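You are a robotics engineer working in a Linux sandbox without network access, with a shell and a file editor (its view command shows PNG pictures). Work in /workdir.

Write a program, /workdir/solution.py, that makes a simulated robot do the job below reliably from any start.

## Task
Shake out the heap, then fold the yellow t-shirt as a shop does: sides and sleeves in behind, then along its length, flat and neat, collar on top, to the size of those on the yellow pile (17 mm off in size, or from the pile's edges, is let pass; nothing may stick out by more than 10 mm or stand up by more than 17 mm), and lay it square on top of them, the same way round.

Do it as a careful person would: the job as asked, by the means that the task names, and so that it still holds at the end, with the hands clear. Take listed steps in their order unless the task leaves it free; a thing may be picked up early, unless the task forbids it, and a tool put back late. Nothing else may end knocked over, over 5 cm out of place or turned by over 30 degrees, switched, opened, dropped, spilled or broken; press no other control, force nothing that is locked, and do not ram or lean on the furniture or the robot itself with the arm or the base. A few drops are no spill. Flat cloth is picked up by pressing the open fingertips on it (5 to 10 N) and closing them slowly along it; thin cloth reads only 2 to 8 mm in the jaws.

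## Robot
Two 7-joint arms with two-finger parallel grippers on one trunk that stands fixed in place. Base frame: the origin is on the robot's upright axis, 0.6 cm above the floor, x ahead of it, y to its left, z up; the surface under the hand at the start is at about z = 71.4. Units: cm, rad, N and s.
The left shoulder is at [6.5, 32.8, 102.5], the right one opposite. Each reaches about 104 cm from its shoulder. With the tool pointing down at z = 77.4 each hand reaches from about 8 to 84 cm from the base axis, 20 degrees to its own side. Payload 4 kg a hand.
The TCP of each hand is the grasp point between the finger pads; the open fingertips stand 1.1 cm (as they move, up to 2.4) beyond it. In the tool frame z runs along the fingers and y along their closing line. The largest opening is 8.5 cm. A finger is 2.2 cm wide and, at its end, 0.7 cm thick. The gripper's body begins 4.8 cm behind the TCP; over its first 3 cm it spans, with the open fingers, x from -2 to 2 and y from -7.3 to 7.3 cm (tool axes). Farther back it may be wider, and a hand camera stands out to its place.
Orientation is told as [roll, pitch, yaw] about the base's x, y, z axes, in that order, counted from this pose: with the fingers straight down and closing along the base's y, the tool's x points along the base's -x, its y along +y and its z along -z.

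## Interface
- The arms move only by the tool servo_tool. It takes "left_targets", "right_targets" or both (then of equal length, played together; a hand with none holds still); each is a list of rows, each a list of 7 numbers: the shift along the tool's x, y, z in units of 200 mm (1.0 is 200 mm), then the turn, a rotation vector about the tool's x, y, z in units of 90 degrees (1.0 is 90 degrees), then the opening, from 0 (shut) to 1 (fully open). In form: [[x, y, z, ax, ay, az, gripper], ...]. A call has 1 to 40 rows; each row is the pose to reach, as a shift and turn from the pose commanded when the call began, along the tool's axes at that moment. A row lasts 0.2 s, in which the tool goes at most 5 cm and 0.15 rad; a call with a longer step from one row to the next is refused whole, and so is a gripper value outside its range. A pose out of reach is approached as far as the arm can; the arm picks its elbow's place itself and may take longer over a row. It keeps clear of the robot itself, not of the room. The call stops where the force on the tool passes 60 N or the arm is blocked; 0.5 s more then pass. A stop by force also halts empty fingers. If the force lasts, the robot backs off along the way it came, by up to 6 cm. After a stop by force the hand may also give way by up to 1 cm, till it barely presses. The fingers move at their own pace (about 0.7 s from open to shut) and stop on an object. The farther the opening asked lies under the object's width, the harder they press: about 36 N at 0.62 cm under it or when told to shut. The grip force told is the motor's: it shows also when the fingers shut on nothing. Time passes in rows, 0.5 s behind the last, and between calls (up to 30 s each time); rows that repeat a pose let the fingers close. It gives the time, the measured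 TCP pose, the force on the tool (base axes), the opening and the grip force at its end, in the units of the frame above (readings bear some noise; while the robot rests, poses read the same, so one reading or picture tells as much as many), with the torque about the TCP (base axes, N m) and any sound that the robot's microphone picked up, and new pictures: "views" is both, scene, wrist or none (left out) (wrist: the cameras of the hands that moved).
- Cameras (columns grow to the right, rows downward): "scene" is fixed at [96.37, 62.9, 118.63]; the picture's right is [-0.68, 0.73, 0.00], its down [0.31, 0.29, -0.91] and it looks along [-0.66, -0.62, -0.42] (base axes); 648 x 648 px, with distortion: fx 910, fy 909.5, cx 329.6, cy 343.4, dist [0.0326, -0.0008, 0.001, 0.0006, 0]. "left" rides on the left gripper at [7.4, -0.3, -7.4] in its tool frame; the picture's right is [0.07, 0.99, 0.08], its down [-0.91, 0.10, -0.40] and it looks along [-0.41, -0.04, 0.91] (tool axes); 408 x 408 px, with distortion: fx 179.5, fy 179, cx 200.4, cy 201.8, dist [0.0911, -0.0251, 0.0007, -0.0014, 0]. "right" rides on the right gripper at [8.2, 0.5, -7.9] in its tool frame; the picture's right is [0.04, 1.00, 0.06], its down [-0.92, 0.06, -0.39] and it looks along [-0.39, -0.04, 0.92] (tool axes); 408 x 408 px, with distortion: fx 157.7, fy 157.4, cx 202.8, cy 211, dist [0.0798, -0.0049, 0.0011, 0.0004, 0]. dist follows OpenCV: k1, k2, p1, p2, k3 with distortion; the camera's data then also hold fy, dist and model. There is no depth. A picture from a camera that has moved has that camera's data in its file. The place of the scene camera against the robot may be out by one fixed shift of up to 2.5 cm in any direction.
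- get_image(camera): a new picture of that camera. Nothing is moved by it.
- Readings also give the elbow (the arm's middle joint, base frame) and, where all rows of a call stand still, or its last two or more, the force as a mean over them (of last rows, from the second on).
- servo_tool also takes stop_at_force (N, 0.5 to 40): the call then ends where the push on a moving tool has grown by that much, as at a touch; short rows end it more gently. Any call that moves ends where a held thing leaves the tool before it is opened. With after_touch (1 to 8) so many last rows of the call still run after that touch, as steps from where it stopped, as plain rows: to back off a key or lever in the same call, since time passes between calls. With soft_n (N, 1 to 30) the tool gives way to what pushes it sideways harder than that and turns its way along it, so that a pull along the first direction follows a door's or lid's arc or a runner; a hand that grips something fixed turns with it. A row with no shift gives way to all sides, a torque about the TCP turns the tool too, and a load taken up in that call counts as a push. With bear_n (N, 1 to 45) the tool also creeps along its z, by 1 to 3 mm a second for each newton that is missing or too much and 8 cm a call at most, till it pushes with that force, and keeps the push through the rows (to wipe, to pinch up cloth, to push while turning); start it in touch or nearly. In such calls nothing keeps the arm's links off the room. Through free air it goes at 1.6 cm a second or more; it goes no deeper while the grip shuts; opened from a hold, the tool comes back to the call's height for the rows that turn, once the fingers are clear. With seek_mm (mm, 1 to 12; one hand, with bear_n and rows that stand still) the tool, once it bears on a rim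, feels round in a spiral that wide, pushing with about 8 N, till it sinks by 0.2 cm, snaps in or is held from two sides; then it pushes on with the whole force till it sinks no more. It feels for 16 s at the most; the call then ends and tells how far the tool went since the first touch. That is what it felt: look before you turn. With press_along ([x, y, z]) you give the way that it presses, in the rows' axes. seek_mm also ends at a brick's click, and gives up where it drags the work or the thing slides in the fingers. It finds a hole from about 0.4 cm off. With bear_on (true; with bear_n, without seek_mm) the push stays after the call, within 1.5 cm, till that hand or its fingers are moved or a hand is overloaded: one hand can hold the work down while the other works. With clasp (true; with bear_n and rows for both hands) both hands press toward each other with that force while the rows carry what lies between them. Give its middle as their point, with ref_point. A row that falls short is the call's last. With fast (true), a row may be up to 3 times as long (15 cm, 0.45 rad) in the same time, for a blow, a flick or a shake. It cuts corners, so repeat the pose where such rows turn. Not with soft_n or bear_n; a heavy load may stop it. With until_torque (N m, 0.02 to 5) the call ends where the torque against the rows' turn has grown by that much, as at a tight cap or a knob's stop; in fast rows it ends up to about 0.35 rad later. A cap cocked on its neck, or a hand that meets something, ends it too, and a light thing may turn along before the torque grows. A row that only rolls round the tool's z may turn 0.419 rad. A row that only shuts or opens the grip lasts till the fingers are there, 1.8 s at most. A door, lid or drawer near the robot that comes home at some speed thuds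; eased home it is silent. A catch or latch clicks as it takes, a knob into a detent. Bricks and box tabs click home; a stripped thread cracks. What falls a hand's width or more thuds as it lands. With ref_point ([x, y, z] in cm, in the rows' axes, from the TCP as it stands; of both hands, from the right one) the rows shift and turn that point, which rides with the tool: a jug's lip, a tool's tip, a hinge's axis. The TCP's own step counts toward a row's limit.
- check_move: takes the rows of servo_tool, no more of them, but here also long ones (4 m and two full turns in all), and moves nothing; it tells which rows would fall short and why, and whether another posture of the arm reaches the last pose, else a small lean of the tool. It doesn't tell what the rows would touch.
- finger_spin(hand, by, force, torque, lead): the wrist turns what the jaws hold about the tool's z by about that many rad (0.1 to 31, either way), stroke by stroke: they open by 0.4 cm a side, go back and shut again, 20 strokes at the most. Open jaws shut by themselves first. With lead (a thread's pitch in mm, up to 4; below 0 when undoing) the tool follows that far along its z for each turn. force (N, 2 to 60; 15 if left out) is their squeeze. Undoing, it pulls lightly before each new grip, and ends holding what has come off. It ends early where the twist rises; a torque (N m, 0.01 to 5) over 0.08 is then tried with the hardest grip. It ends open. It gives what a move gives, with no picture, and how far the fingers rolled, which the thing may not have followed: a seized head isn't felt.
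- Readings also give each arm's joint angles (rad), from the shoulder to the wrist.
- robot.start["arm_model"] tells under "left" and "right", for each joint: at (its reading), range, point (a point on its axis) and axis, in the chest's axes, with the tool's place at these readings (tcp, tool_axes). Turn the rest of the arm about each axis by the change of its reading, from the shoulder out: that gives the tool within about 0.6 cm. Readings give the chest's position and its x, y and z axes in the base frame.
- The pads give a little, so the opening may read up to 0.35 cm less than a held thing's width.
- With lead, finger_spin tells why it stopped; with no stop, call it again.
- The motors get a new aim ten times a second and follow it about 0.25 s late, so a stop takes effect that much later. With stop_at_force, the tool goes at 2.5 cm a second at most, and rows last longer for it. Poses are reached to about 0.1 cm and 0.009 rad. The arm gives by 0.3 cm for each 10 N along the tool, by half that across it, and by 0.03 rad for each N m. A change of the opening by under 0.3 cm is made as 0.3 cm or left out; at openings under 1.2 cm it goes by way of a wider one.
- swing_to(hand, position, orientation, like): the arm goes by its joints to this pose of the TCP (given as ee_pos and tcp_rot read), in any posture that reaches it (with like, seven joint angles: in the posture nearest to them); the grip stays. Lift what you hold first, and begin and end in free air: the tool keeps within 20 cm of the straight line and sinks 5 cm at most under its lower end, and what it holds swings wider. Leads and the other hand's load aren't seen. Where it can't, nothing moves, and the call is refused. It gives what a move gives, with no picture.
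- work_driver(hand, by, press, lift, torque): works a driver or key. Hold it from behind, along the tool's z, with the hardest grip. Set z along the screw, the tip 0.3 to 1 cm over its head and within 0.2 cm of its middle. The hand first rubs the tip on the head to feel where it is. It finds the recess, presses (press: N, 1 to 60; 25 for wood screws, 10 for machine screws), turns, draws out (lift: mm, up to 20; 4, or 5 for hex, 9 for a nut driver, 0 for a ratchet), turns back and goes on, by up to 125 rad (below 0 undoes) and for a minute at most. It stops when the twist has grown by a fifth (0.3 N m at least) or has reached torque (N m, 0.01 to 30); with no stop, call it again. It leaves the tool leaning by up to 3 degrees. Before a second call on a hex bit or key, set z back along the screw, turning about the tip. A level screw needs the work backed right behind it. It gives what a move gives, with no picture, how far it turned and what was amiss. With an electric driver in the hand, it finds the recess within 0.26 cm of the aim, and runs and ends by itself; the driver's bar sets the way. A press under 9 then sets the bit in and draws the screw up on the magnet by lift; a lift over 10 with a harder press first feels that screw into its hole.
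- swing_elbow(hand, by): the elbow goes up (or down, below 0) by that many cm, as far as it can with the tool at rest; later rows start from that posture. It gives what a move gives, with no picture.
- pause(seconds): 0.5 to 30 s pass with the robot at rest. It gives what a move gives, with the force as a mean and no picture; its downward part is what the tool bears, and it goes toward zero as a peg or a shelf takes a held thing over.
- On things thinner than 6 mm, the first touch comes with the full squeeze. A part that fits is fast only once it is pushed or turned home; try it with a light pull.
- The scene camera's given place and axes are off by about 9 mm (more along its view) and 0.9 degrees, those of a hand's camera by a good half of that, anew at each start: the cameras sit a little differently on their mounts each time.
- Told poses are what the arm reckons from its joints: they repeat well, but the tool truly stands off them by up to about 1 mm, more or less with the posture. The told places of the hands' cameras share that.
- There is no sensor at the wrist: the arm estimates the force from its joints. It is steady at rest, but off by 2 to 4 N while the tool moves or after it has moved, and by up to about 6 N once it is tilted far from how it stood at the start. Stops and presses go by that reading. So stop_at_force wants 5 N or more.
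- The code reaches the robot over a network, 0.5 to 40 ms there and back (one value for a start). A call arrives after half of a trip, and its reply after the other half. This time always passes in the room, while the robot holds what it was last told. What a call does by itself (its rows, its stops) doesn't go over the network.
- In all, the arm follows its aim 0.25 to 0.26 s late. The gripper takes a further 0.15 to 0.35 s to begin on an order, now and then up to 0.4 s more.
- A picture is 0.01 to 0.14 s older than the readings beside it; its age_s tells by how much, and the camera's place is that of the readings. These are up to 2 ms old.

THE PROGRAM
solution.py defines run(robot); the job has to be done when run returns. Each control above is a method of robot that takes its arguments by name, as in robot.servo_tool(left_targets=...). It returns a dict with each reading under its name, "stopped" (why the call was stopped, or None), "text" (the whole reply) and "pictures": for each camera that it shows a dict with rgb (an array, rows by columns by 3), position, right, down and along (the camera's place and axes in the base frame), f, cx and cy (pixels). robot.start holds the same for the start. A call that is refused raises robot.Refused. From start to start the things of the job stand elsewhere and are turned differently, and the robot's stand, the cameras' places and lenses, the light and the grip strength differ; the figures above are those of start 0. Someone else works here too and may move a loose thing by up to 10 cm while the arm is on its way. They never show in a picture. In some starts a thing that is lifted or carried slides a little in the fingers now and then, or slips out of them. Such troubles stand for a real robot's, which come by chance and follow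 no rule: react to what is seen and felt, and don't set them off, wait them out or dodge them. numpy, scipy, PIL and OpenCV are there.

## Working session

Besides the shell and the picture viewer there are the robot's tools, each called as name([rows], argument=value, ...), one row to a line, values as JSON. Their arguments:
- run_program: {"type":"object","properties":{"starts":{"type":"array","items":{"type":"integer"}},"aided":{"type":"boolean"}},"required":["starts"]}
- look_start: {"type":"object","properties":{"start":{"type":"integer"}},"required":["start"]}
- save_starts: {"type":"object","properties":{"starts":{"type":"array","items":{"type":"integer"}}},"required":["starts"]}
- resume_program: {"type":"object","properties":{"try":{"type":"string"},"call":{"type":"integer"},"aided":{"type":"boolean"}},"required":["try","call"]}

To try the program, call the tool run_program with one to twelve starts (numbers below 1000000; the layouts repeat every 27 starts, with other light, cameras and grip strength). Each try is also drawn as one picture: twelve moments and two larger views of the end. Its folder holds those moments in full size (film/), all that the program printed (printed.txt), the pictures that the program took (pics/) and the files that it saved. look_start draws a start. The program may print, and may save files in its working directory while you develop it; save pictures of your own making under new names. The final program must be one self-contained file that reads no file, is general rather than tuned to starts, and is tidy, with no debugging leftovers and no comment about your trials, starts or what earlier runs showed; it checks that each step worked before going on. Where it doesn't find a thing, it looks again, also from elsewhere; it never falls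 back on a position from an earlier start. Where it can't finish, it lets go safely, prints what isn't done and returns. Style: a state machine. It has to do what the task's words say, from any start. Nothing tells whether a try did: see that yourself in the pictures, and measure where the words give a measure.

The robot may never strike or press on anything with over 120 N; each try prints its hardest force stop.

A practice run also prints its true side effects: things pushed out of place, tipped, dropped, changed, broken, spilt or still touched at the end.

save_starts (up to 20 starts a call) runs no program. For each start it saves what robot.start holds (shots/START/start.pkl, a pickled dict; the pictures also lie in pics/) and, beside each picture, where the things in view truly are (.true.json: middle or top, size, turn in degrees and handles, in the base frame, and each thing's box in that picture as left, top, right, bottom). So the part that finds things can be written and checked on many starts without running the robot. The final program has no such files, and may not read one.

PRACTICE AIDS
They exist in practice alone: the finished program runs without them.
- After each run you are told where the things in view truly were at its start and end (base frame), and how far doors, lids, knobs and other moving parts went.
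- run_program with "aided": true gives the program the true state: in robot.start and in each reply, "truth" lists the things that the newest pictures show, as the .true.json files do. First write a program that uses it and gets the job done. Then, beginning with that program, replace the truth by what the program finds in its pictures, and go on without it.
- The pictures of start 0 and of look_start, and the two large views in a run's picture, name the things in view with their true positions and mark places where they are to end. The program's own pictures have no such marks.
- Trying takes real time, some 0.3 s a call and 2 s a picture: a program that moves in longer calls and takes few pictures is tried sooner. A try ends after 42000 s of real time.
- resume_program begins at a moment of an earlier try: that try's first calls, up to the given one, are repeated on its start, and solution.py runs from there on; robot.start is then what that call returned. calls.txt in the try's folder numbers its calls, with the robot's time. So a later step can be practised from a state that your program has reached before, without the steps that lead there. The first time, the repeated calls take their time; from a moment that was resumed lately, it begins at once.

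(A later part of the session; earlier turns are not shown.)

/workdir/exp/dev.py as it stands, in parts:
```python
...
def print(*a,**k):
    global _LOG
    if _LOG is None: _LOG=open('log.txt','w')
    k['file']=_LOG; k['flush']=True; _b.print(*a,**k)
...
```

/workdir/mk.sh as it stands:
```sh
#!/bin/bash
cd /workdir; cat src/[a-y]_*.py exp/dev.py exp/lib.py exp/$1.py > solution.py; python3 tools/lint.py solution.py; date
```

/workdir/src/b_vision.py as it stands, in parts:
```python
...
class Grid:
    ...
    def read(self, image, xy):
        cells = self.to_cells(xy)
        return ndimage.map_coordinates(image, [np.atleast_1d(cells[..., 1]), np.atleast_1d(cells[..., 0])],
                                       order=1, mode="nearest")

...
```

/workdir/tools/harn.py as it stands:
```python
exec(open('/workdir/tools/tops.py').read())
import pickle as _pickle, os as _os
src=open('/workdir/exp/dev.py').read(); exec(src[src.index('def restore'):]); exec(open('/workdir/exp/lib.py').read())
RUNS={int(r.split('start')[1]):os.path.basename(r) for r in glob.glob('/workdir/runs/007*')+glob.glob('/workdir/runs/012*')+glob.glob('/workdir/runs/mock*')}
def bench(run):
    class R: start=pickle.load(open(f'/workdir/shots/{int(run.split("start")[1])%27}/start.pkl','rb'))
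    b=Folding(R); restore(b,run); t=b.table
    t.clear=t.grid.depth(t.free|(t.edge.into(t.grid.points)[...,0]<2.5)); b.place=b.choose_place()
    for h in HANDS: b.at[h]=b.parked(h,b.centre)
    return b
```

View /workdir/view/a.png

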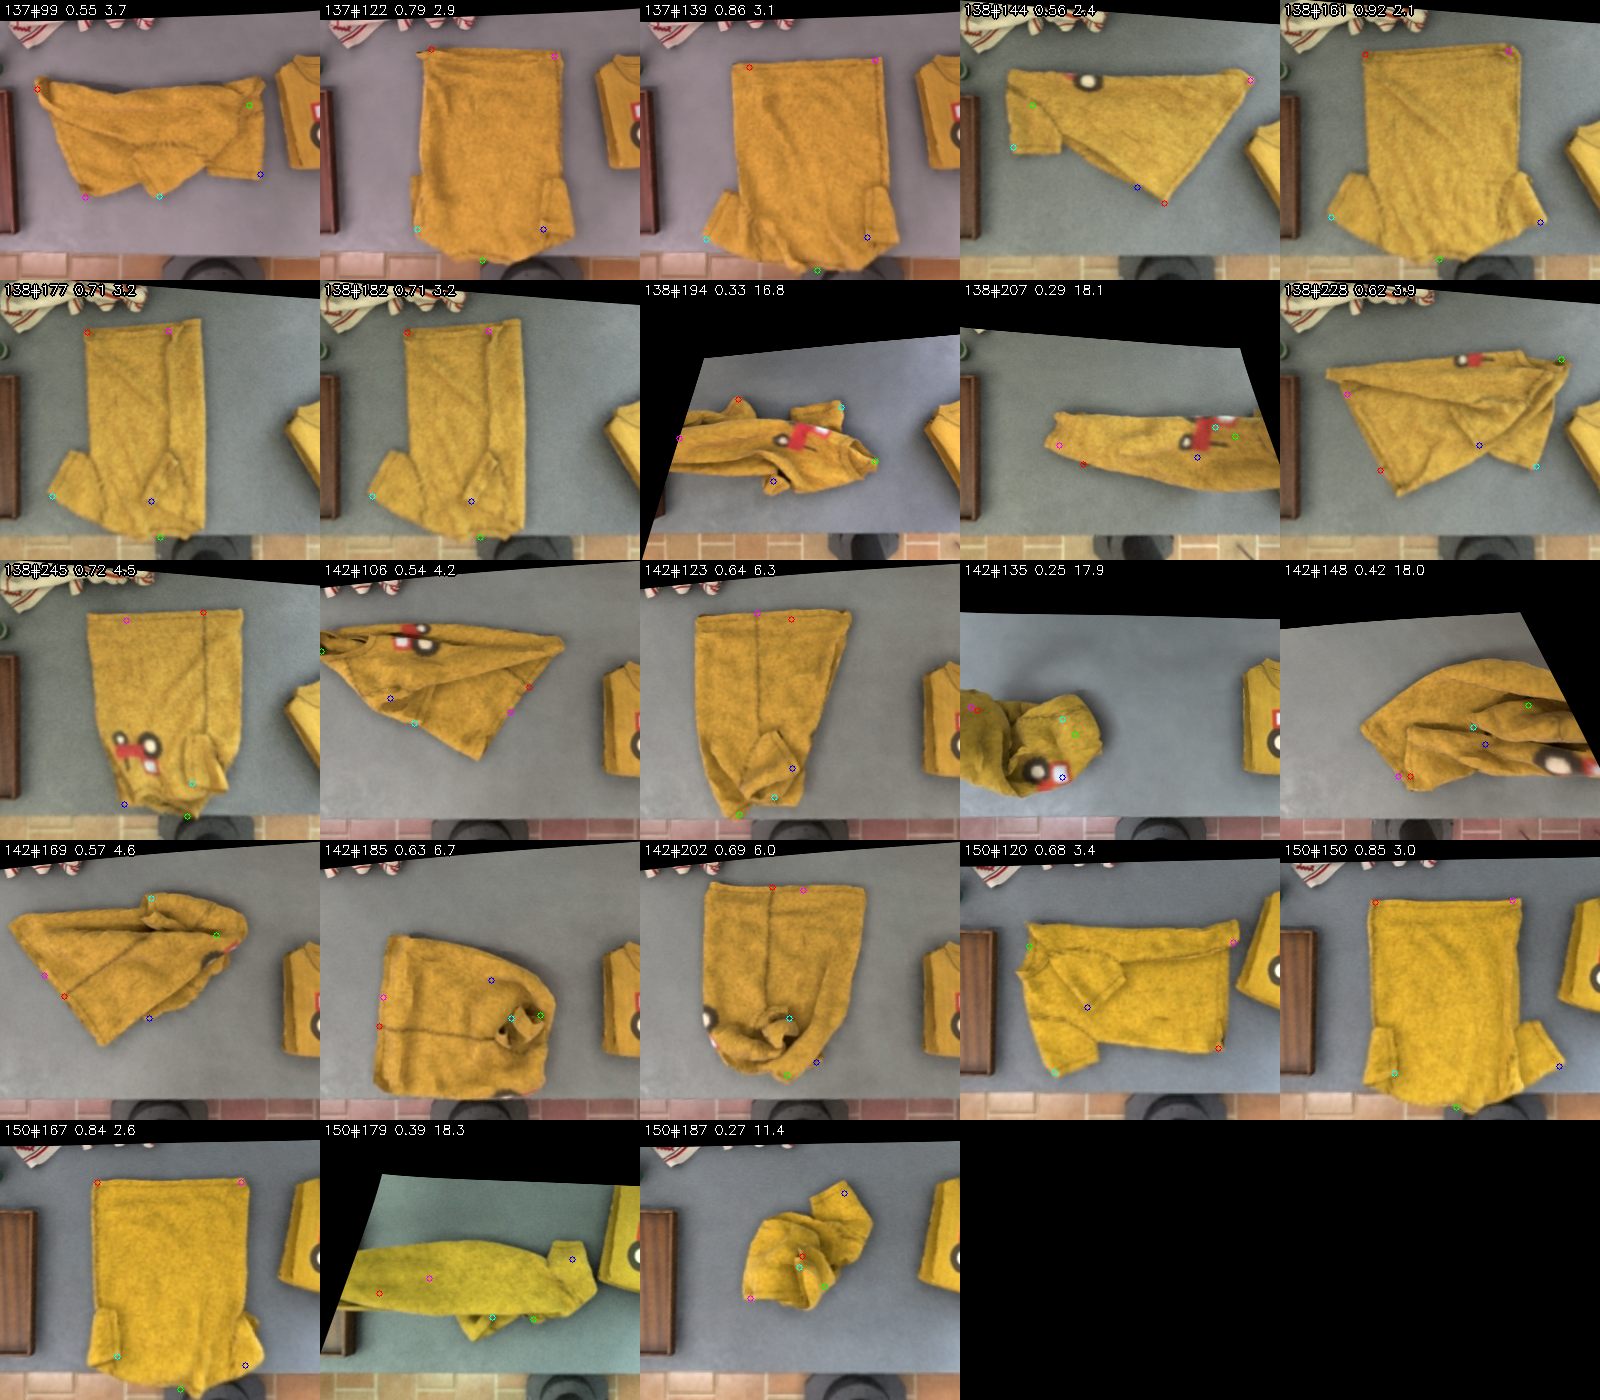

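```bash
cd /workdir && awk '/#124 /,/#200 /' runs/026_start142/log.txt | cut -c1-250 | head -90; python3 tools/both.py 026 142:107-203
```

```text
   #124 get_image  {'camera': 'scene'} t= real=1715
      truth [[80.5, 18.6, 72.5], [80.8, 25.6, 73.0], [50.8, 14.9, 77.8], [44.6, 17.7, 72.9]] neck [40.4, 24.3, 76.0] open 0.64 top 78.7 
SEEN area 976 hem 0.83 ink 0.0/0.0
STATE pick_up_by_seam 124
   #125 servo_tool l4 r4 {'fast': True} t=217.7 real=1717 | l [75.83, 21.72, 90.3] F[-1.3, -0.5, -1.7] o=4.52 | r [46.3, -43.78, 106.54] F[1.9, 1.5, 0.8] o=2.52
   #126 servo_tool l6  t=220.2 real=1733 | l [75.94, 21.71, 74.86] F[-1.3, 1.2, -0.7] o=4.52
   #127 servo_tool l5 {'bear_n': 8} t=221.7 real=1751 | l [75.99, 21.71, 74.8] F[-3.7, 0.8, 7.6] o=4.56
   #128 servo_tool l6  t=225.0 real=1801 | l [76.25, 19.91, 75.06] F[1.5, -1.6, 0.7] o=0.32
   #129 get_image  {'camera': 'scene'} t= real=1803
      truth [[80.6, 18.8, 72.6], [81.2, 22.0, 73.5], [50.8, 14.8, 77.8], [44.7, 17.8, 72.9]] neck [41.2, 25.2, 76.0] open 0.59 top 78.7 
STATE shake_out 129
   #130 servo_tool l8 {'fast': True} t=227.4 real=1834 | l [59.51, 7.23, 131.79] F[-1.2, -0.3, -1.3] o=0.32
   #131 servo_tool l5 {'fast': True} t=230.5 real=1866 | l [59.6, 7.29, 131.74] F[-1.0, -1.4, -4.0] o=0.32
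   #132 servo_tool l11 {'fast': True} t=233.3 real=1897 | l [56.34, 41.63, 91.18] F[-0.1, -2.6, -1.6] o=0.32
   #133 servo_tool r6 {'fast': True} t=235.2 real=1920 | r [54.74, 6.12, 112.46] F[0.9, -1.8, 0.9] o=8.52
   #134 pause  {'seconds': 0.5} t=236.3 real=1932 | l [56.32, 41.58, 91.24] F[-0.6, -1.9, -2.1] o=0.32 | r [54.81, 6.07, 112.46] F[2.1, -1.1, 0.9] o=8.52
   #135 get_image  {'camera': 'right'} t= real=1933
      truth [[59.2, 43.1, 86.7], [59.6, 44.3, 86.6], [47.9, 24.5, 74.4], [59.3, 26.0, 73.2]] neck [56.8, 23.0, 72.5] open 0.25 top 90.3 
   #136 servo_tool r3 {'fast': True} t=237.8 real=1952 | r [53.95, 18.42, 90.44] F[1.4, -0.5, 1.0] o=4.24
   #137 servo_tool r6  t=239.5 real=1984 | r [54.0, 18.45, 75.13] F[2.7, -1.9, 0.8] o=4.24
   #138 servo_tool r5 {'bear_n': 8} t=241.1 real=2017 | r [54.07, 18.56, 74.75] F[0.8, -0.7, 7.9] o=4.28
   #139 servo_tool r6  t=243.8 real=2072 | r [54.62, 19.94, 75.29] F[1.3, 0.2, 1.4] o=0.28
   #140 get_image  {'camera': 'scene'} t= real=2075
      truth [[59.3, 43.2, 86.7], [59.6, 44.3, 86.6], [47.9, 24.4, 73.6], [59.3, 25.8, 73.1]] neck [56.7, 22.9, 72.5] open 0.24 top 90.3 
   #141 servo_tool l1  t=245.2 real=2098 | l [56.32, 41.59, 91.22] F[0.3, 0.2, -0.8] o=4.52
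   #142 servo_tool l4 r4 {'fast': True} t=247.3 real=2131 | l [39.75, 58.34, 106.31] F[-1.4, -0.2, -0.6] o=4.52 | r [54.53, 19.86, 94.3] F[3.1, -1.3, -1.0] o=0.28
   #143 servo_tool r9 {'fast': True} t=249.8 real=2164 | r [56.7, 29.17, 131.22] F[0.5, -3.6, -1.0] o=0.28
   #144 servo_tool r5 {'fast': True} t=252.5 real=2198 | r [56.61, 29.21, 131.21] F[0.8, -2.3, -1.0] o=0.28
   #145 servo_tool r11 {'fast': True} t=255.3 real=2234 | r [61.89, -4.12, 91.43] F[1.0, -0.9, 2.0] o=0.28
   #146 servo_tool l4 {'fast': True} t=257.4 real=2263 | l [54.16, 26.47, 104.07] F[-0.6, -2.5, -0.5] o=8.52
   #147 pause  {'seconds': 0.5} t=258.5 real=2275 | l [54.17, 26.46, 104.06] F[-0.6, -2.5, -0.6] o=8.52 | r [61.91, -4.11, 91.37] F[0.4, -1.3, 0.6] o=0.28
   #148 get_image  {'camera': 'left'} t= real=2276
      truth [[48.8, 19.0, 74.1], [48.5, 21.4, 72.7], [57.0, 4.9, 72.5], [60.0, 7.7, 75.3]] neck [65.6, -2.7, 82.0] open 0.42 top 90.4 
   #149 servo_tool l2 {'fast': True} t=260.8 real=2301 | l [56.9, 29.14, 90.18] F[-0.3, -0.4, -1.0] o=4.24
   #150 servo_tool l6  t=262.6 real=2324 | l [56.79, 29.14, 74.87] F[-1.0, -1.0, -0.8] o=4.24
   #151 servo_tool l5 {'bear_n': 8} t=264.1 real=2346 | l [56.93, 29.01, 74.68] F[-4.3, -2.5, 7.7] o=4.32
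   #152 servo_tool l6  t=267.0 real=2393 | l [57.13, 27.52, 75.14] F[-1.0, -0.9, -2.3] o=0.24
   #153 get_image  {'camera': 'scene'} t= real=2394
      truth [[48.7, 19.2, 74.3], [48.6, 21.9, 72.7], [57.0, 4.9, 72.5], [60.0, 7.7, 75.3]] neck [65.6, -2.7, 82.0] open 0.42 top 90.4 
STATE spread 153
   #154 servo_tool l9 r9 {'fast': True} t=269.4 real=2425 | l [44.78, 33.37, 122.33] F[-1.5, -1.1, -0.7] o=0.24 | r [48.64, 0.92, 122.38] F[2.5, -2.0, 1.1] o=0.28
   #155 servo_tool l5 r5 {'fast': True} t=272.5 real=2462 | l [44.77, 33.29, 122.33] F[-2.5, -1.3, -3.0] o=0.24 | r [48.63, 0.95, 122.33] F[1.1, -1.2, 0.9] o=0.28
   #156 servo_tool l1 r1  t=273.2 real=2472 | l [44.67, 34.33, 122.33] F[-0.6, -3.2, -2.3] o=0.24 | r [48.68, -0.04, 122.39] F[2.4, 0.6, -1.5] o=0.28
   #157 servo_tool l1 r1  t=273.9 real=2480 | l [44.52, 35.37, 122.42] F[-2.5, -1.9, -2.3] o=0.24 | r [48.81, -1.07, 122.44] F[2.5, -0.2, -1.0] o=0.28
   #158 servo_tool l1 r1  t=274.7 real=2490 | l [44.46, 36.35, 122.38] F[-0.7, -2.3, -1.9] o=0.24 | r [48.96, -2.03, 122.45] F[2.6, -0.7, -0.3] o=0.28
   #159 servo_tool l1 r1  t=275.4 real=2499 | l [44.33, 37.28, 122.38] F[-0.1, -1.6, -0.6] o=0.24 | r [49.07, -3.01, 122.4] F[2.0, -0.2, -0.4] o=0.28
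   #160 servo_tool l1 r1  t=276.2 real=2510 | l [44.18, 38.32, 122.35] F[0.4, -1.9, -0.8] o=0.24 | r [49.19, -4.0, 122.39] F[0.3, -0.2, -0.6] o=0.28
   #161 servo_tool l1 r1  t=276.9 real=2519 | l [44.08, 39.31, 122.4] F[-0.8, -2.3, -0.4] o=0.24 | r [49.45, -4.95, 122.46] F[-0.3, -1.2, 0.9] o=0.28
   #162 servo_tool l1 r1  t=277.6 real=2529 | l [43.95, 40.24, 122.38] F[-1.8, -5.7, -1.7] o=0.24 | r [49.53, -5.84, 122.48] F[1.8, 3.6, 0.2] o=0.28
WIDTH 44.52404408092654
   #163 servo_tool l1 r1  t=278.4 real=2538 | l [44.11, 39.3, 122.42] F[-3.0, 0.0, -1.4] o=0.24 | r [49.44, -4.93, 122.45] F[2.9, 0.6, 1.0] o=0.28
   #164 servo_tool l5 r5 {'fast': True} t=281.2 real=2572 | l [44.08, 39.32, 122.36] F[-1.4, -2.6, -1.1] o=0.24 | r [49.44, -4.9, 122.44] F[2.5, -0.9, 1.0] o=0.28
END 1 0
   #165 servo_tool l20 r20  t=286.2 real=2635 | l [70.57, 43.81, 78.29] F[-1.3, -0.2, -1.7] o=0.24 | r [75.65, -0.84, 78.23] F[1.9, -1.2, -0.5] o=0.28
   #166 servo_tool l1 r1  t=287.7 real=2652 | l [70.55, 43.83, 78.27] F[-1.2, 0.3, -1.3] o=4.48 | r [75.61, -0.88, 78.23] F[2.0, -2.7, 0.9] o=4.48
STATE sort_out 166
   #167 servo_tool l8 r8 {'fast': True} t=290.4 real=2657 | l [55.35, 19.2, 117.91] F[-1.4, -1.0, -0.9] o=8.48 | r [47.43, -40.73, 106.6] F[-0.4, -1.4, 0.4] o=4.48
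   #168 pause  {'seconds': 0.5} t=291.5 real=2657 | l [55.33, 19.17, 117.84] F[-1.1, -1.6, -1.0] o=8.48 | r [47.45, -40.72, 106.59] F[0.5, -1.2, -0.2] o=4.48
   #169 get_image  {'camera': 'left'} t= real=2658
      truth [[59.0, 33.5, 73.1], [62.8, 38.1, 72.6], [56.7, 16.1, 73.5], [80.7, 18.6, 74.5]] neck [74.9, 4.8, 72.7] open 0.57 top 77.0 
   #170 get_image  {'camera': 'scene'} t= real=2659
      truth [[59.0, 33.5, 73.1], [62.8, 38.1, 72.6], [56.7, 16.1, 73.5], [80.7, 18.6, 74.5]] neck [74.9, 4.8, 72.7] open 0.57 top 77.0 
SEEN area 859 hem 0.75 ink 4.9/0.2
PICK True [ 1.59 24.78] [-22.36   6.73]
STATE lift_by_hem 170
PLAN 0.56 20 ('right', array([45.19,  1.13, 72.35, -0.33,  0.01,  0.03]), array([1.09, 0.1 , 0.2 ]), array([1.17, 0.36, 0.23])) ('left', array([74.81,  6.97, 72.57,  0.72,  0.13,  0.16]), array([ 1.09,  0.04, -0.03]), array([2.22, 0.  , 0.14]))
SIDEWAYS -1.5 False
PLAN 0.61 20 ('right', array([42.48,  5.37, 72.62, -0.79, -0.15,  0.2 ]), array([1.01, 0.12, 0.2 ]), array([0.91, 0.39, 0.13])) ('left', array([72.07,  3.64, 72.46,  0.52,  0.07,  0.08]), array([ 1.01,  0.03, -0.12]), array([2.22, 0.01, 0.06]))
SIDEWAYS -1.7 False
SIDEWAYS -1.9 False
PLAN 2.27 20 ('right', array([70.08, 34.39, 73.12,  0.57,  0.65,  0.38]), array([-0.85,  0.57, -0.12]), array([-0.93,  0.57, -0.12])) ('left', array([41.38, 32.62, 72.35,  0.57,  0.02, -0.03]), array([-0.85,  0.15, -0.17]), array([-0.93,  0.02, -0.02
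PLAN 0.49 20 ('left', array([71.41, 45.66, 72.35,  0.16,  0.01, -0.03]), array([ 0.34,  0.4 , -0.22]), array([-0.55, -0.02, -0.03])) ('right', array([51.  , 25.43, 72.4 ,  1.35,  0.05,  0.04]), array([0.34, 0.32, 0.11]), array([0.63, 0.27, 0.59]))
SIDEWAYS 1.5 True
   #171 servo_tool l8 r8 {'fast': True} t=313.8 real=2694 | l [71.38, 45.84, 90.28] F[-0.1, -1.4, -2.8] o=3.68 | r [50.81, 25.04, 90.24] F[1.1, -0.4, 0.1] o=3.68
   #172 servo_tool l6 r6  t=315.6 real=2700 | l [71.29, 45.93, 75.03] F[-2.3, -1.8, -0.9] o=3.64 | r [50.83, 25.15, 75.05] F[2.1, -1.2, 2.2] o=3.68
   #173 servo_tool l5 r5 {'bear_n': 8} t=317.1 real=2714 | l [71.39, 45.9, 74.79] F[-4.7, -0.2, 7.8] o=3.72 | r [50.89, 25.21, 74.88] F[1.2, -1.8, 7.1] o=3.68
   #174 servo_tool l6 r6  t=320.3 real=2752 | l [71.49, 44.43, 75.12] F[1.2, 0.0, -1.2] o=0.2 | r [52.28, 24.86, 75.4] F[1.8, -2.5, -0.4] o=0.24
   #175 get_image  {'camera': 'scene'} t= real=2754
      truth [[58.8, 33.6, 73.0], [62.7, 38.3, 72.6], [56.4, 16.1, 73.4], [80.7, 18.6, 74.5]] neck [74.9, 4.8, 72.7] open 0.57 top 76.9 
   #176 servo_tool l12 r12 {'fast': True} t=323.4 real=2786 | l [71.07, 8.65, 122.48] F[-0.7, -1.2, -1.6] o=0.2 | r [43.06, 6.44, 122.66] F[3.6, 0.1, -0.6] o=0.24
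   #177 get_image  {'camera': 'scene'} t= real=2787
      truth [[55.1, 9.0, 120.3], [61.3, 10.0, 119.4], [65.8, 5.5, 87.0], [59.4, -2.9, 96.3]] neck [58.8, -6.6, 85.5] open 0.26 top 121.7 
   #178 servo_tool l16 r16  t=327.4 real=2831 | l [70.35, 32.22, 75.6] F[-1.5, -1.6, -0.5] o=0.2 | r [41.81, 29.69, 75.7] F[0.5, -2.5, 0.2] o=0.24
   #179 get_image  {'camera': 'scene'} t= real=2833
      truth [[53.1, 33.4, 73.3], [59.2, 33.0, 72.5], [64.9, 12.7, 72.5], [57.8, 7.9, 78.1]] neck [59.0, 2.2, 72.5] open 0.61 top 79.1 
   #180 servo_tool l1 r1  t=328.8 real=2846 | l [70.3, 32.26, 75.51] F[-0.9, -1.7, -0.1] o=2.52 | r [41.79, 29.72, 75.75] F[0.5, -2.3, 0.3] o=2.56
   #181 servo_tool l4 r4  t=330.3 real=2858 | l [71.74, 33.78, 79.48] F[-0.9, -0.8, -1.7] o=2.52 | r [40.36, 31.13, 79.79] F[1.0, -1.2, 1.7] o=2.56
   #182 get_image  {'camera': 'scene'} t= real=2859
      truth [[53.0, 33.9, 73.1], [58.9, 33.7, 72.5], [64.9, 12.7, 72.5], [57.8, 7.9, 78.1]] neck [59.0, 2.2, 72.5] open 0.63 top 79.1 
STATE change_corners 182
```

View /workdir/view/a.png

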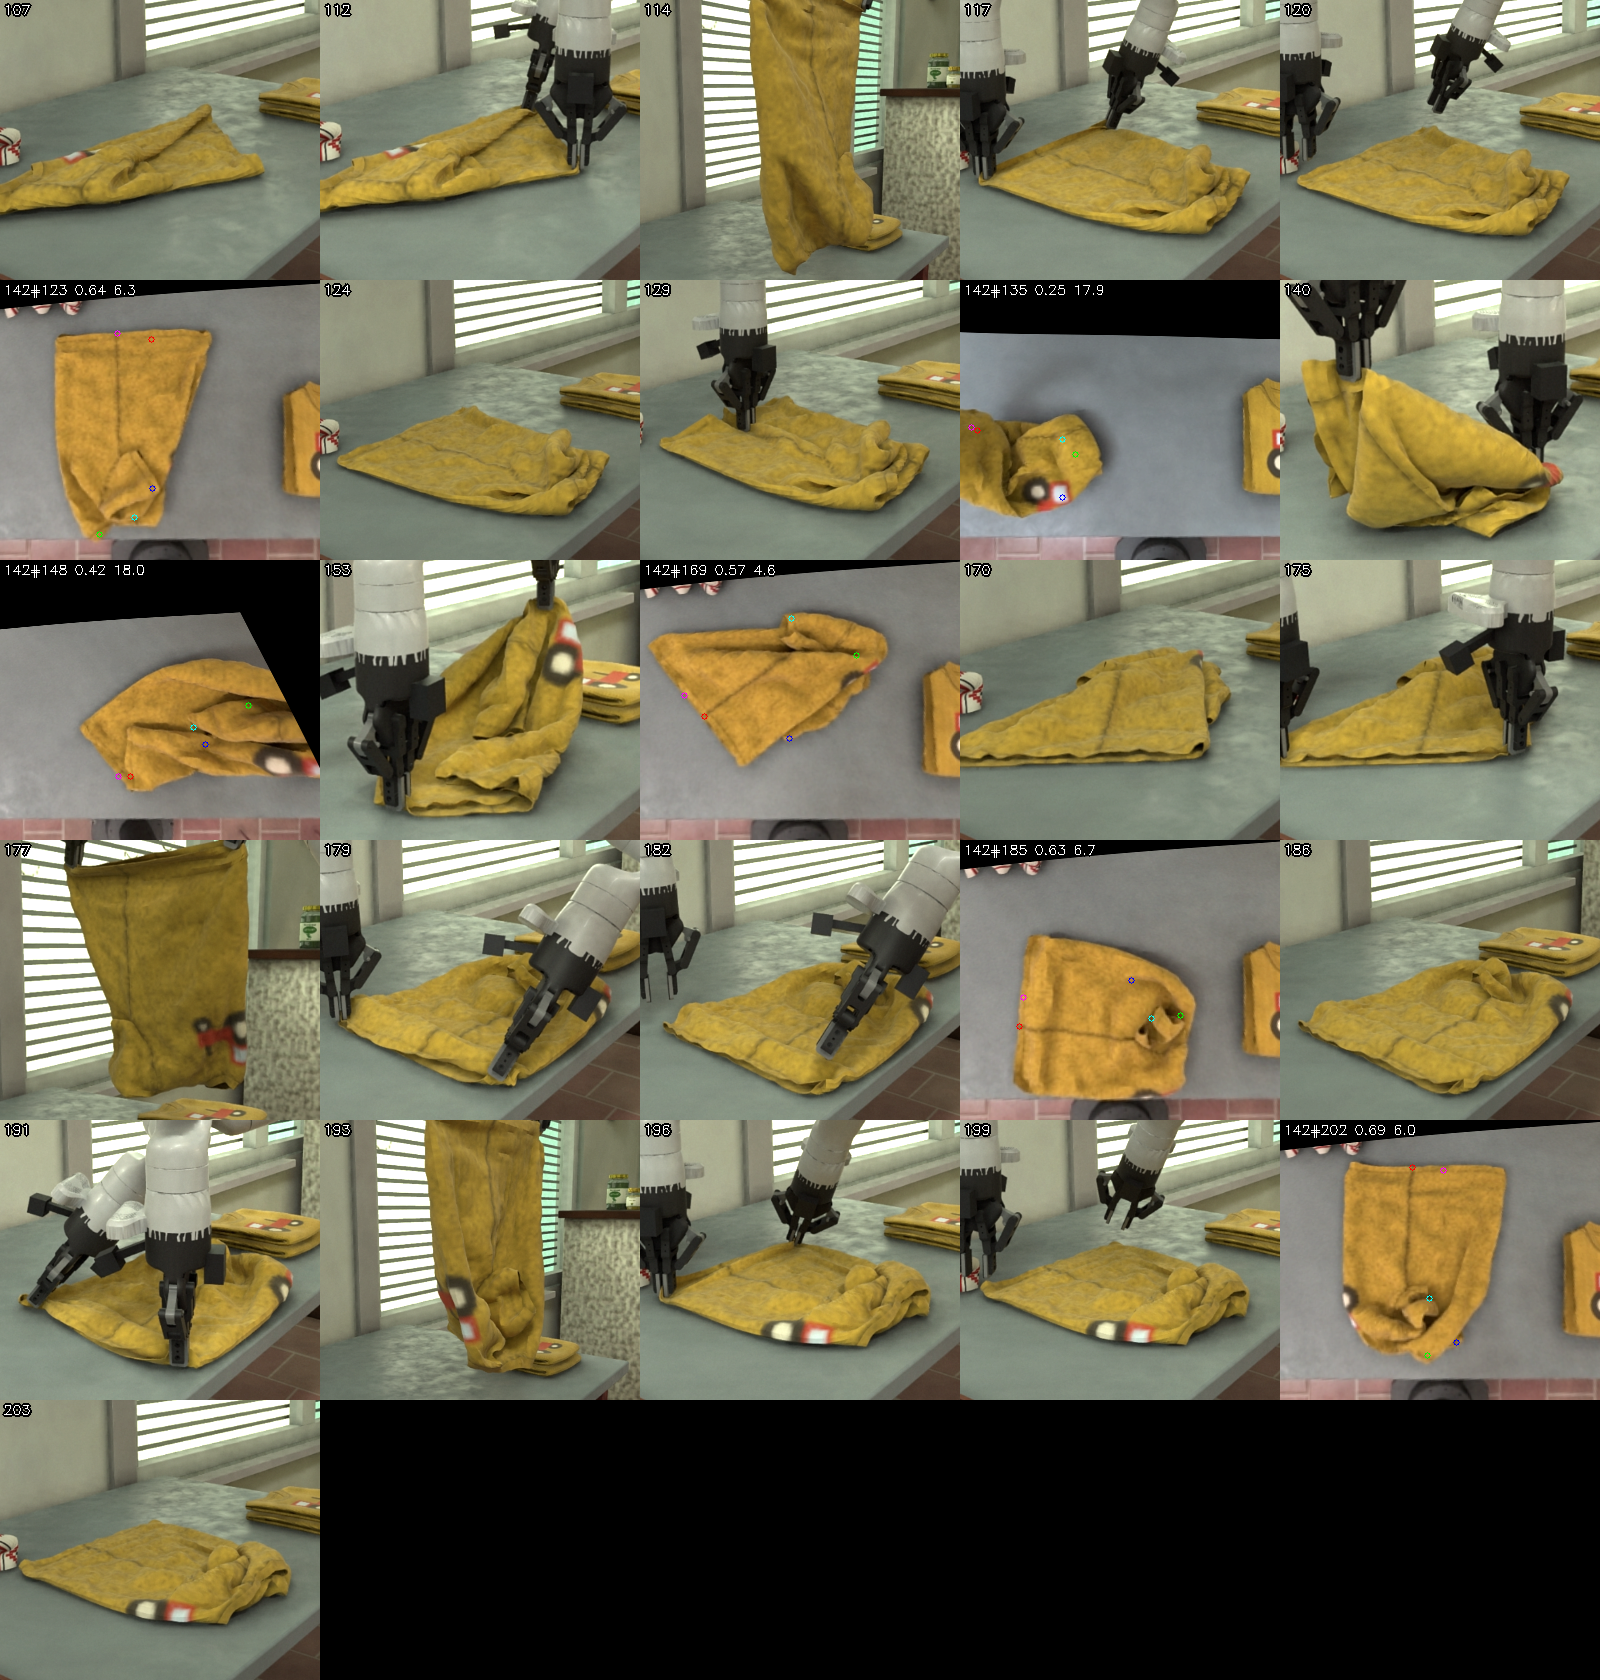

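```bash
cd /workdir && grep -l 'STATE pick_up_by_seam' runs/0*/log.txt; cat > tools/hemd.py <<'EOF'
exec(open('/workdir/tools/harn.py').read())
import re
for f in sorted(sum((glob.glob(f'/workdir/runs/{r}*/log.txt') for r in sys.argv[1:]),[])):
    o=[]; c=None
    for l in open(f):
        k=re.search(r'truth (\[\[.*\]\]) neck (\[.*?\])',l)
        if k: c=np.array(eval(k[1]))
        if l.startswith('SEEN') and c is not None: o.append('%s:%.0f'%(l.split()[2],np.linalg.norm(c[0]-c[1])))
        if l.startswith('STATE'):
            s=l.split()[1]; s={'pick_up':'P','pick_up_by_seam':'SEAM','lift_by_hem':'h','lift_by_tips':'t','fold_first_side':'FOLD','recover':'rec'}.get(s)
            if s: o.append(s)
    print(f[14:-8],*o)
EOF
python3 tools/hemd.py 019 02
```

```text
runs/026_start142/log.txt
019_start11 308:6 839:25 t 612:26 t 1350:26 t 1031:16 t 1142:31 h 1476:29 FOLD rec 317:13 1136:31 h 1525:32 h 1003:29 h rec
019_start15 346:7 589:26 1063:29 h 1502:31 FOLD rec 278:11 722:10 t 1013:24 t 960:26 t 1090:29 h 1491:30 FOLD
019_start16 292:9 1042:20 t 1132:32 h 1503:31 h 881:27 t 911:22 t 1132:31 h 1494:31 FOLD rec 233:8 892:10 t 1130:31 h
019_start18 295:4 1043:30 h 1058:31 h rec 260:6 rec 254:9 rec 247:10 794:13 t 841:15 t rec 300:13 949:19 t 857:28 t rec
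019_start19 327:6 866:26 t 987:25 t 991:27 h 1011:30 t rec 328:14 736:25 t 659:25 t 709:26 t 485:26 972:27 t
019_start22 351:12 928:27 t 858:27 t 621:27 t 551:27 791:21 t 1058:31 h 1486:31 FOLD
019_start23 292:4 834:7 t 718:5 t 640:15 t 739:8 t 1079:14 t 900:12 t 992:11 t 1105:29 h 1461:30 h 1065:25 t
019_start24 294:8 rec 390:7 836:15 t 763:17 t 713:23 t 553:22 821:29 t 528:27 1109:30 h 1467:31 FOLD rec 274:13
019_start25 294:6 1026:25 t 1068:30 h 909:32 h 1369:31 FOLD
019_start31 279:3 rec 280:13 rec 280:12 817:27 t 909:27 t 1109:30 h 1461:28 h 965:29 h 1472:31 FOLD rec 290:11 1080:31 h
019_start35 365:5 1065:31 h 1465:31 FOLD rec 725:11 t 714:29 t 1050:29 t 949:25 t 1084:30 h 1406:30 FOLD rec 204:9 1076:23 t
019_start36 343:6 814:31 t 1096:32 h 1448:31 FOLD
020_start36
021_start36
022_start36
023_start54 262:5 894:29 t 1077:29 h 1477:31 FOLD
023_start55 287:6 795:27 h 1359:29 FOLD rec 421:10 991:29 t 1054:30 h 1497:32 FOLD rec 268:7
023_start56 271:3 702:10 667:10 858:13 t 1145:30 h 1407:30 FOLD
023_start57 278:5 652:27 960:29 t 1045:29 h 1471:30 FOLD rec 266:11 1025:31
023_start59 270:6 1279:31 h 1488:31 FOLD rec 371:8 843:29 t 948:23 h 1284:25 1065:24
023_start60 328:3 1195:31 h 1407:30 FOLD
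023_start61 307:6 686:2 t 837:4 t 701:6 h 999:8 821:4 h 996:4 869:4 h 1013:4
023_start64 283:6 1027:32 h 1490:30 FOLD rec 238:15 1090:17 t 1096:30 h 1513:31 FOLD rec 226:9
023_start66 339:4 927:28 h 1366:30 h 1019:28 857:22 t 1010:29 h 1421:30 h 1003:25 626:10
023_start67 290:6 1002:26 t 1079:30 h 1495:31 FOLD
023_start74 358:6 758:26 t 1113:31 h 1519:31 FOLD
023_start75 257:6 902:26 t 1079:31 h 1379:30 FOLD rec 406:9 845:29 t 1023:31 h
024_start100 326:6 P 733:21 P 674:26 h 1345:30 h h 1341:30 h 1340:31 FOLD
024_start101 354:6 P 822:26 t 1071:32 h 1446:31 FOLD
024_start102 258:6 P 893:26 h 1215:26 h 1237:26 FOLD rec 990:21 P 1001:31 h 1435:31 h h 1473:31 FOLD rec 386:4
024_start81 263:5 P 982:27 h 1258:27 FOLD rec 1007:17 P 1093:27 t 1064:29 h 1462:30 FOLD
024_start83 263:3 P 579:7 t 521:22 h 1159:27 h 1228:27 h 1286:28 h 1312:28 FOLD
024_start86 273:6 P 748:28 h h 1400:30 h rec 302:7 P 764:25 t 668:17 t rec 327:13 P 756:31
024_start88 311:6 P 673:14 P 630:10 P 949:16 t 1098:32 h 1437:31 h h 1419:31 FOLD
024_start89 360:5 P 1037:32 h 1446:31 FOLD
024_start91 284:6 P 997:29 h 1499:30 FOLD
024_start93 332:4 P 859:29 h 1333:30 h h 1386:30 FOLD rec 344:15 P 704:28
024_start95 350:4 P 870:29 h 1402:30 FOLD
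024_start96 347:7 P rec 297:16 P 937:27 t 973:29 h 1474:31 FOLD
025_start109 283:6 P 761:28 h 1323:29 h 1384:32 FOLD
025_start112 280:3 P 803:11 P 748:25 h 1233:24 h 1299:27 h 1353:29 h 1365:29 h 1371:30 h 1380:30 h P 826:27
025_start113 264:6 P 986:32 h h 1430:31 FOLD rec 233:10 P rec 450:6 P 824:28 h 1267:27 h 1287:27 h 1297:28 h 1297:28 h 1302:28 h 1288:27 h
025_start119 314:6 P 543:26 P 567:26 P 1034:21 t 1081:31 h 1440:31 FOLD
025_start120 336:4 P 920:30 t 1090:26 h 1338:27 h 1327:27 FOLD rec 379:4 P 829:27 t 1090:31 h 1377:30 FOLD
025_start124 296:9 P 1089:20 t 1112:30 h 1437:30 h h 1531:30 FOLD
025_start125 329:15 P 942:20 t 1182:31 h 1467:29 FOLD rec 231:13 P 893:23
025_start126 298:4 P 1032:31 h h 1492:32 FOLD
025_start129 260:6 P 1030:30 h 1482:30 FOLD rec 229:8 P 827:4 t 1121:13 h 1243:29 h 1289:29 h h 1469:31 FOLD
025_start131 283:4 P 943:29 h 1374:29 h h rec 984:29 h 1372:29 FOLD
025_start132 285:8 P 980:32 h 1511:31 h h 1492:32 FOLD
025_start134 236:4 P 1009:27 h 1385:28 h h 1437:29 FOLD rec 323:15 P 856:27
026_start135 266:5 P 1027:30 h 1493:30 FOLD rec 270:13
026_start137 260:3 P 824:24 h 1208:25 h 1317:25 P 1095:24
026_start138 289:5 P 851:28 P 833:30 h 1399:29 FOLD rec 1076:16 P 913:17 h 1098:15
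026_start141 315:3 P 870:28 h 1383:29 FOLD
026_start142 307:6 P 810:6 h 976:7 SEAM 859:6 h h 1052:6
026_start144 343:6 P 761:29 P 909:25 t 1088:31 h 1484:31 FOLD
026_start148 285:6 P 889:9 t 997:12 t 1046:27 h 1290:27 h 1396:28 FOLD
026_start150 352:7 P 862:26 t 1043:21 h 1303:28 h 1300:29 P rec 409:17
026_start154 328:6 P 928:29 h 1395:31 h h 1402:28 FOLD
026_start155 351:6 P 781:27 t 1107:31 h 1483:30 FOLD
026_start157 358:12 P 1032:27 t 1035:29 h 1472:31 FOLD
026_start160 284:6 P 770:25 P 795:28 P 912:23
```

```bash
cd /workdir && awk '/#173 /,/#184 /' runs/026_start150/log.txt | cut -c1-250; grep '^centre' runs/026_start150/log.txt; awk '/STATE fold_length/,/STATE stack/' runs/026_start141/log.txt | cut -c1-260; cat rs.sh; cat exp/r.py; sed -n 1,60p tools/harn.py
```

```text
   #173 get_image  {'camera': 'scene'} t= real=3039
      truth [[66.8, 53.1, 74.5], [75.8, 26.6, 72.8], [40.8, 17.0, 73.3], [36.2, 42.2, 74.3]] neck [32.8, 28.4, 71.8] open 0.84 top 75.0 
STATE shake_out 173
   #174 servo_tool l9 {'fast': True} t=332.9 real=3081 | l [54.01, 22.95, 132.12] F[2.1, 1.7, -0.6] o=0.23
   #175 servo_tool l5 {'fast': True} t=336.7 real=3119 | l [53.91, 22.92, 132.24] F[3.1, 1.1, -0.8] o=0.23
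   #176 servo_tool l11 {'fast': True} t=340.3 real=3159 | l [45.94, 56.58, 91.42] F[1.4, 0.3, 0.0] o=0.23
   #177 servo_tool r7 {'fast': True} t=343.3 real=3183 | r [47.32, 21.95, 104.47] F[2.8, 0.6, 1.1] o=8.49
   #178 pause  {'seconds': 0.5} t=344.4 real=3191 | l [45.92, 56.6, 91.44] F[0.0, -0.9, 1.0] o=0.23 | r [47.32, 21.95, 104.44] F[2.8, 0.6, 1.0] o=8.49
   #179 get_image  {'camera': 'right'} t= real=3192
      truth [[45.3, 56.3, 90.7], [50.6, 47.3, 72.8], [61.4, 20.6, 72.5], [46.2, 33.1, 75.0]] neck [47.9, 25.1, 73.6] open 0.39 top 90.7 
shake_out: the shirt can't be reached
STATE recover 179
   #180 servo_tool r1  t=346.5 real=3208 | r [47.25, 22.02, 104.47] F[3.3, 0.9, 0.6] o=4.49
   #181 servo_tool l1 r1  t=348.0 real=3219 | l [45.85, 56.68, 91.32] F[-0.1, -0.5, 1.1] o=0.23 | r [47.27, 22.03, 104.38] F[1.7, 1.7, 1.5] o=4.49
   #182 servo_tool r7 {'fast': True} t=351.1 real=3242 | r [48.16, -32.64, 106.52] F[1.4, -1.2, 0.4] o=4.49
   #183 servo_tool l16 {'fast': True} t=355.0 real=3274 | l [56.69, 38.26, 84.42] F[0.5, 1.1, 1.2] o=0.23
   #184 servo_tool l1 r1  t=357.3 real=3295 | l [56.58, 38.28, 84.33] F[0.3, 0.2, 2.1] o=4.53 | r [48.07, -32.71, 106.52] F[0.3, 1.4, 2.3] o=4.49
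centre [56.66 38.34] [22.88 -5.  ] z 72.3808438110369 pile [70.8   5.86] -4.287427491500244 76.0148953484881 place [39.  -7.5] 0.0
STATE fold_length 151
PLAN 1.22 20 ('right', array([82.64, 10.51, 71.91,  0.81,  0.37,  0.48]), array([ 1.62, -0.06,  1.26]), array([ 2.44, -0.41,  0.44])) ('left', array([80.9 , 22.54, 71.51,  2.17,  0.09, -0.24]), array([ 1.62,  0.02, -0.5 ]), array([ 1.07, -0.07, -0.37]))
   #152 servo_tool l17 r17 {'fast': True} t=260.6 real=2171 | l [80.48, 23.07, 89.28] F[-0.2, 0.9, 0.0] o=5.36 | r [81.86, 9.49, 89.29] F[1.2, -2.3, 1.1] o=5.41
   #153 servo_tool l6 r6  t=262.3 real=2178 | l [80.57, 23.19, 74.11] F[0.5, -1.3, 1.1] o=5.36 | r [81.67, 9.19, 74.46] F[1.3, -1.8, 1.3] o=5.41
   #154 servo_tool r5 l5 {'bear_n': 8} t=263.8 real=2201 | l [80.81, 23.06, 73.79] F[-4.3, 0.9, 7.7] o=5.45 | r [82.02, 9.53, 74.0] F[-0.3, -3.3, 4.5] o=5.45
   #155 servo_tool r6 l6  t=271.3 real=2357 | l [78.91, 21.69, 74.4] F[0.0, 0.1, 1.7] o=0.64 | r [80.41, 11.07, 74.63] F[2.2, -2.9, 0.5] o=0.21
   #156 get_image  {'camera': 'scene'} t= real=2359
      truth [[80.1, 17.4, 72.8], [81.4, 15.2, 74.7], [47.2, 12.5, 72.6], [48.0, 10.8, 74.5]] neck [41.1, 16.2, 71.6] open 0.47 top 74.7 
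MISSED ['right']
   #157 servo_tool r1  t=272.5 real=2384 | r [80.43, 11.07, 74.67] F[3.2, -3.2, 0.4] o=2.0
   #158 servo_tool r1  t=273.3 real=2400 | r [80.47, 11.09, 76.62] F[1.3, -1.7, 1.2] o=2.0
   #159 servo_tool r4  t=274.8 real=2424 | r [81.34, 9.46, 74.27] F[2.1, -2.8, -0.9] o=6.16
   #160 servo_tool r5 {'bear_n': 8} t=276.3 real=2450 | r [81.71, 9.81, 73.87] F[-0.8, -4.3, 5.6] o=6.21
   #161 servo_tool r6  t=279.6 real=2507 | r [79.91, 11.54, 74.47] F[2.3, -1.2, 0.6] o=0.21
   #162 get_image  {'camera': 'scene'} t= real=2509
      truth [[80.2, 17.6, 72.9], [81.6, 17.6, 73.1], [48.2, 12.0, 72.6], [49.0, 10.3, 74.5]] neck [42.1, 15.7, 71.6] open 0.45 top 74.7 
MISSED ['right']
   #163 servo_tool r1  t=280.7 real=2528 | r [79.91, 11.51, 74.43] F[3.0, -2.1, 1.1] o=2.0
   #164 servo_tool r1  t=282.2 real=2555 | r [79.86, 11.5, 76.48] F[2.9, -3.1, 0.4] o=2.0
   #165 servo_tool r4  t=284.0 real=2584 | r [81.03, 9.74, 74.21] F[2.8, -1.8, 1.2] o=6.92
   #166 servo_tool r5 {'bear_n': 8} t=285.5 real=2610 | r [81.41, 10.15, 73.73] F[-1.3, -4.6, 5.8] o=6.97
   #167 servo_tool r6  t=288.2 real=2657 | r [79.38, 12.07, 74.4] F[1.8, -0.5, 1.6] o=0.32
   #168 get_image  {'camera': 'scene'} t= real=2658
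      truth [[80.5, 17.7, 73.2], [81.7, 18.3, 73.6], [49.2, 11.6, 72.6], [50.0, 9.9, 74.5]] neck [43.0, 15.2, 71.6] open 0.44 top 74.7 
   #169 servo_tool l15 r15  t=292.6 real=2721 | l [61.71, 21.19, 88.24] F[-0.5, 0.4, -2.7] o=0.39 | r [62.38, 9.2, 88.43] F[1.1, -1.5, 0.4] o=0.32
   #170 get_image  {'camera': 'scene'} t= real=2722
      truth [[60.9, 16.2, 86.7], [62.5, 17.3, 87.1], [49.2, 11.6, 72.6], [50.0, 9.9, 74.5]] neck [43.0, 15.2, 71.6] open 0.28 top 88.9 
   #171 servo_tool l15 r15  t=296.1 real=2783 | l [44.99, 20.24, 75.72] F[1.1, 0.2, 1.7] o=0.39 | r [44.76, 9.35, 75.73] F[2.2, -1.3, 1.5] o=0.32
   #172 get_image  {'camera': 'scene'} t= real=2785
      truth [[42.0, 16.6, 72.1], [40.8, 14.3, 71.6], [48.9, 11.6, 72.4], [48.8, 9.3, 72.8]] neck [43.0, 15.2, 71.6] open 0.24 top 75.9 
   #173 servo_tool r1 l1  t=297.3 real=2804 | l [44.99, 20.24, 75.72] F[1.1, -0.1, 0.7] o=2.53 | r [44.75, 9.35, 75.72] F[2.0, -1.1, 0.4] o=2.53
   #174 servo_tool l4 r4  t=298.7 real=2824 | l [43.07, 20.72, 79.66] F[-1.1, -0.3, -1.4] o=2.53 | r [42.88, 8.72, 79.76] F[0.2, -2.3, 1.2] o=2.53
   #175 get_image  {'camera': 'scene'} t= real=2825
      truth [[42.0, 16.4, 71.7], [40.6, 13.9, 71.6], [48.9, 11.6, 72.4], [49.2, 9.4, 73.1]] neck [43.0, 15.2, 71.6] open 0.26 top 75.3 
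STATE stack 175
#!/bin/bash
# rs.sh RUN CALL 'variants'
cat > /workdir/exp/r.py <<F
def main(robot):
    V.update(dict($3)); print(" ",V); b,state=resumed(robot,'$1',$2); b.work(state)
F
/workdir/mk.sh r
def main(robot):
    V.update(dict(troubles=0,tol=5,aside4=5.0,toe4=.3,bite4=3.0,more4=1.0,down4=((-15, 23, 0.5), (-15, 19.5, 0.5), (-3, 13, 0.65), (4, 6, 0.85)))); print(" ",V); b,state=resumed(robot,'019_start36',182); b.work(state)
exec(open('/workdir/tools/tops.py').read())
import pickle as _pickle, os as _os
src=open('/workdir/exp/dev.py').read(); exec(src[src.index('def restore'):]); exec(open('/workdir/exp/lib.py').read())
RUNS={int(r.split('start')[1]):os.path.basename(r) for r in glob.glob('/workdir/runs/007*')+glob.glob('/workdir/runs/012*')+glob.glob('/workdir/runs/mock*')}
def bench(run):
    class R: start=pickle.load(open(f'/workdir/shots/{int(run.split("start")[1])%27}/start.pkl','rb'))
    b=Folding(R); restore(b,run); t=b.table
    t.clear=t.grid.depth(t.free|(t.edge.into(t.grid.points)[...,0]<2.5)); b.place=b.choose_place()
    for h in HANDS: b.at[h]=b.parked(h,b.centre)
    return b
```

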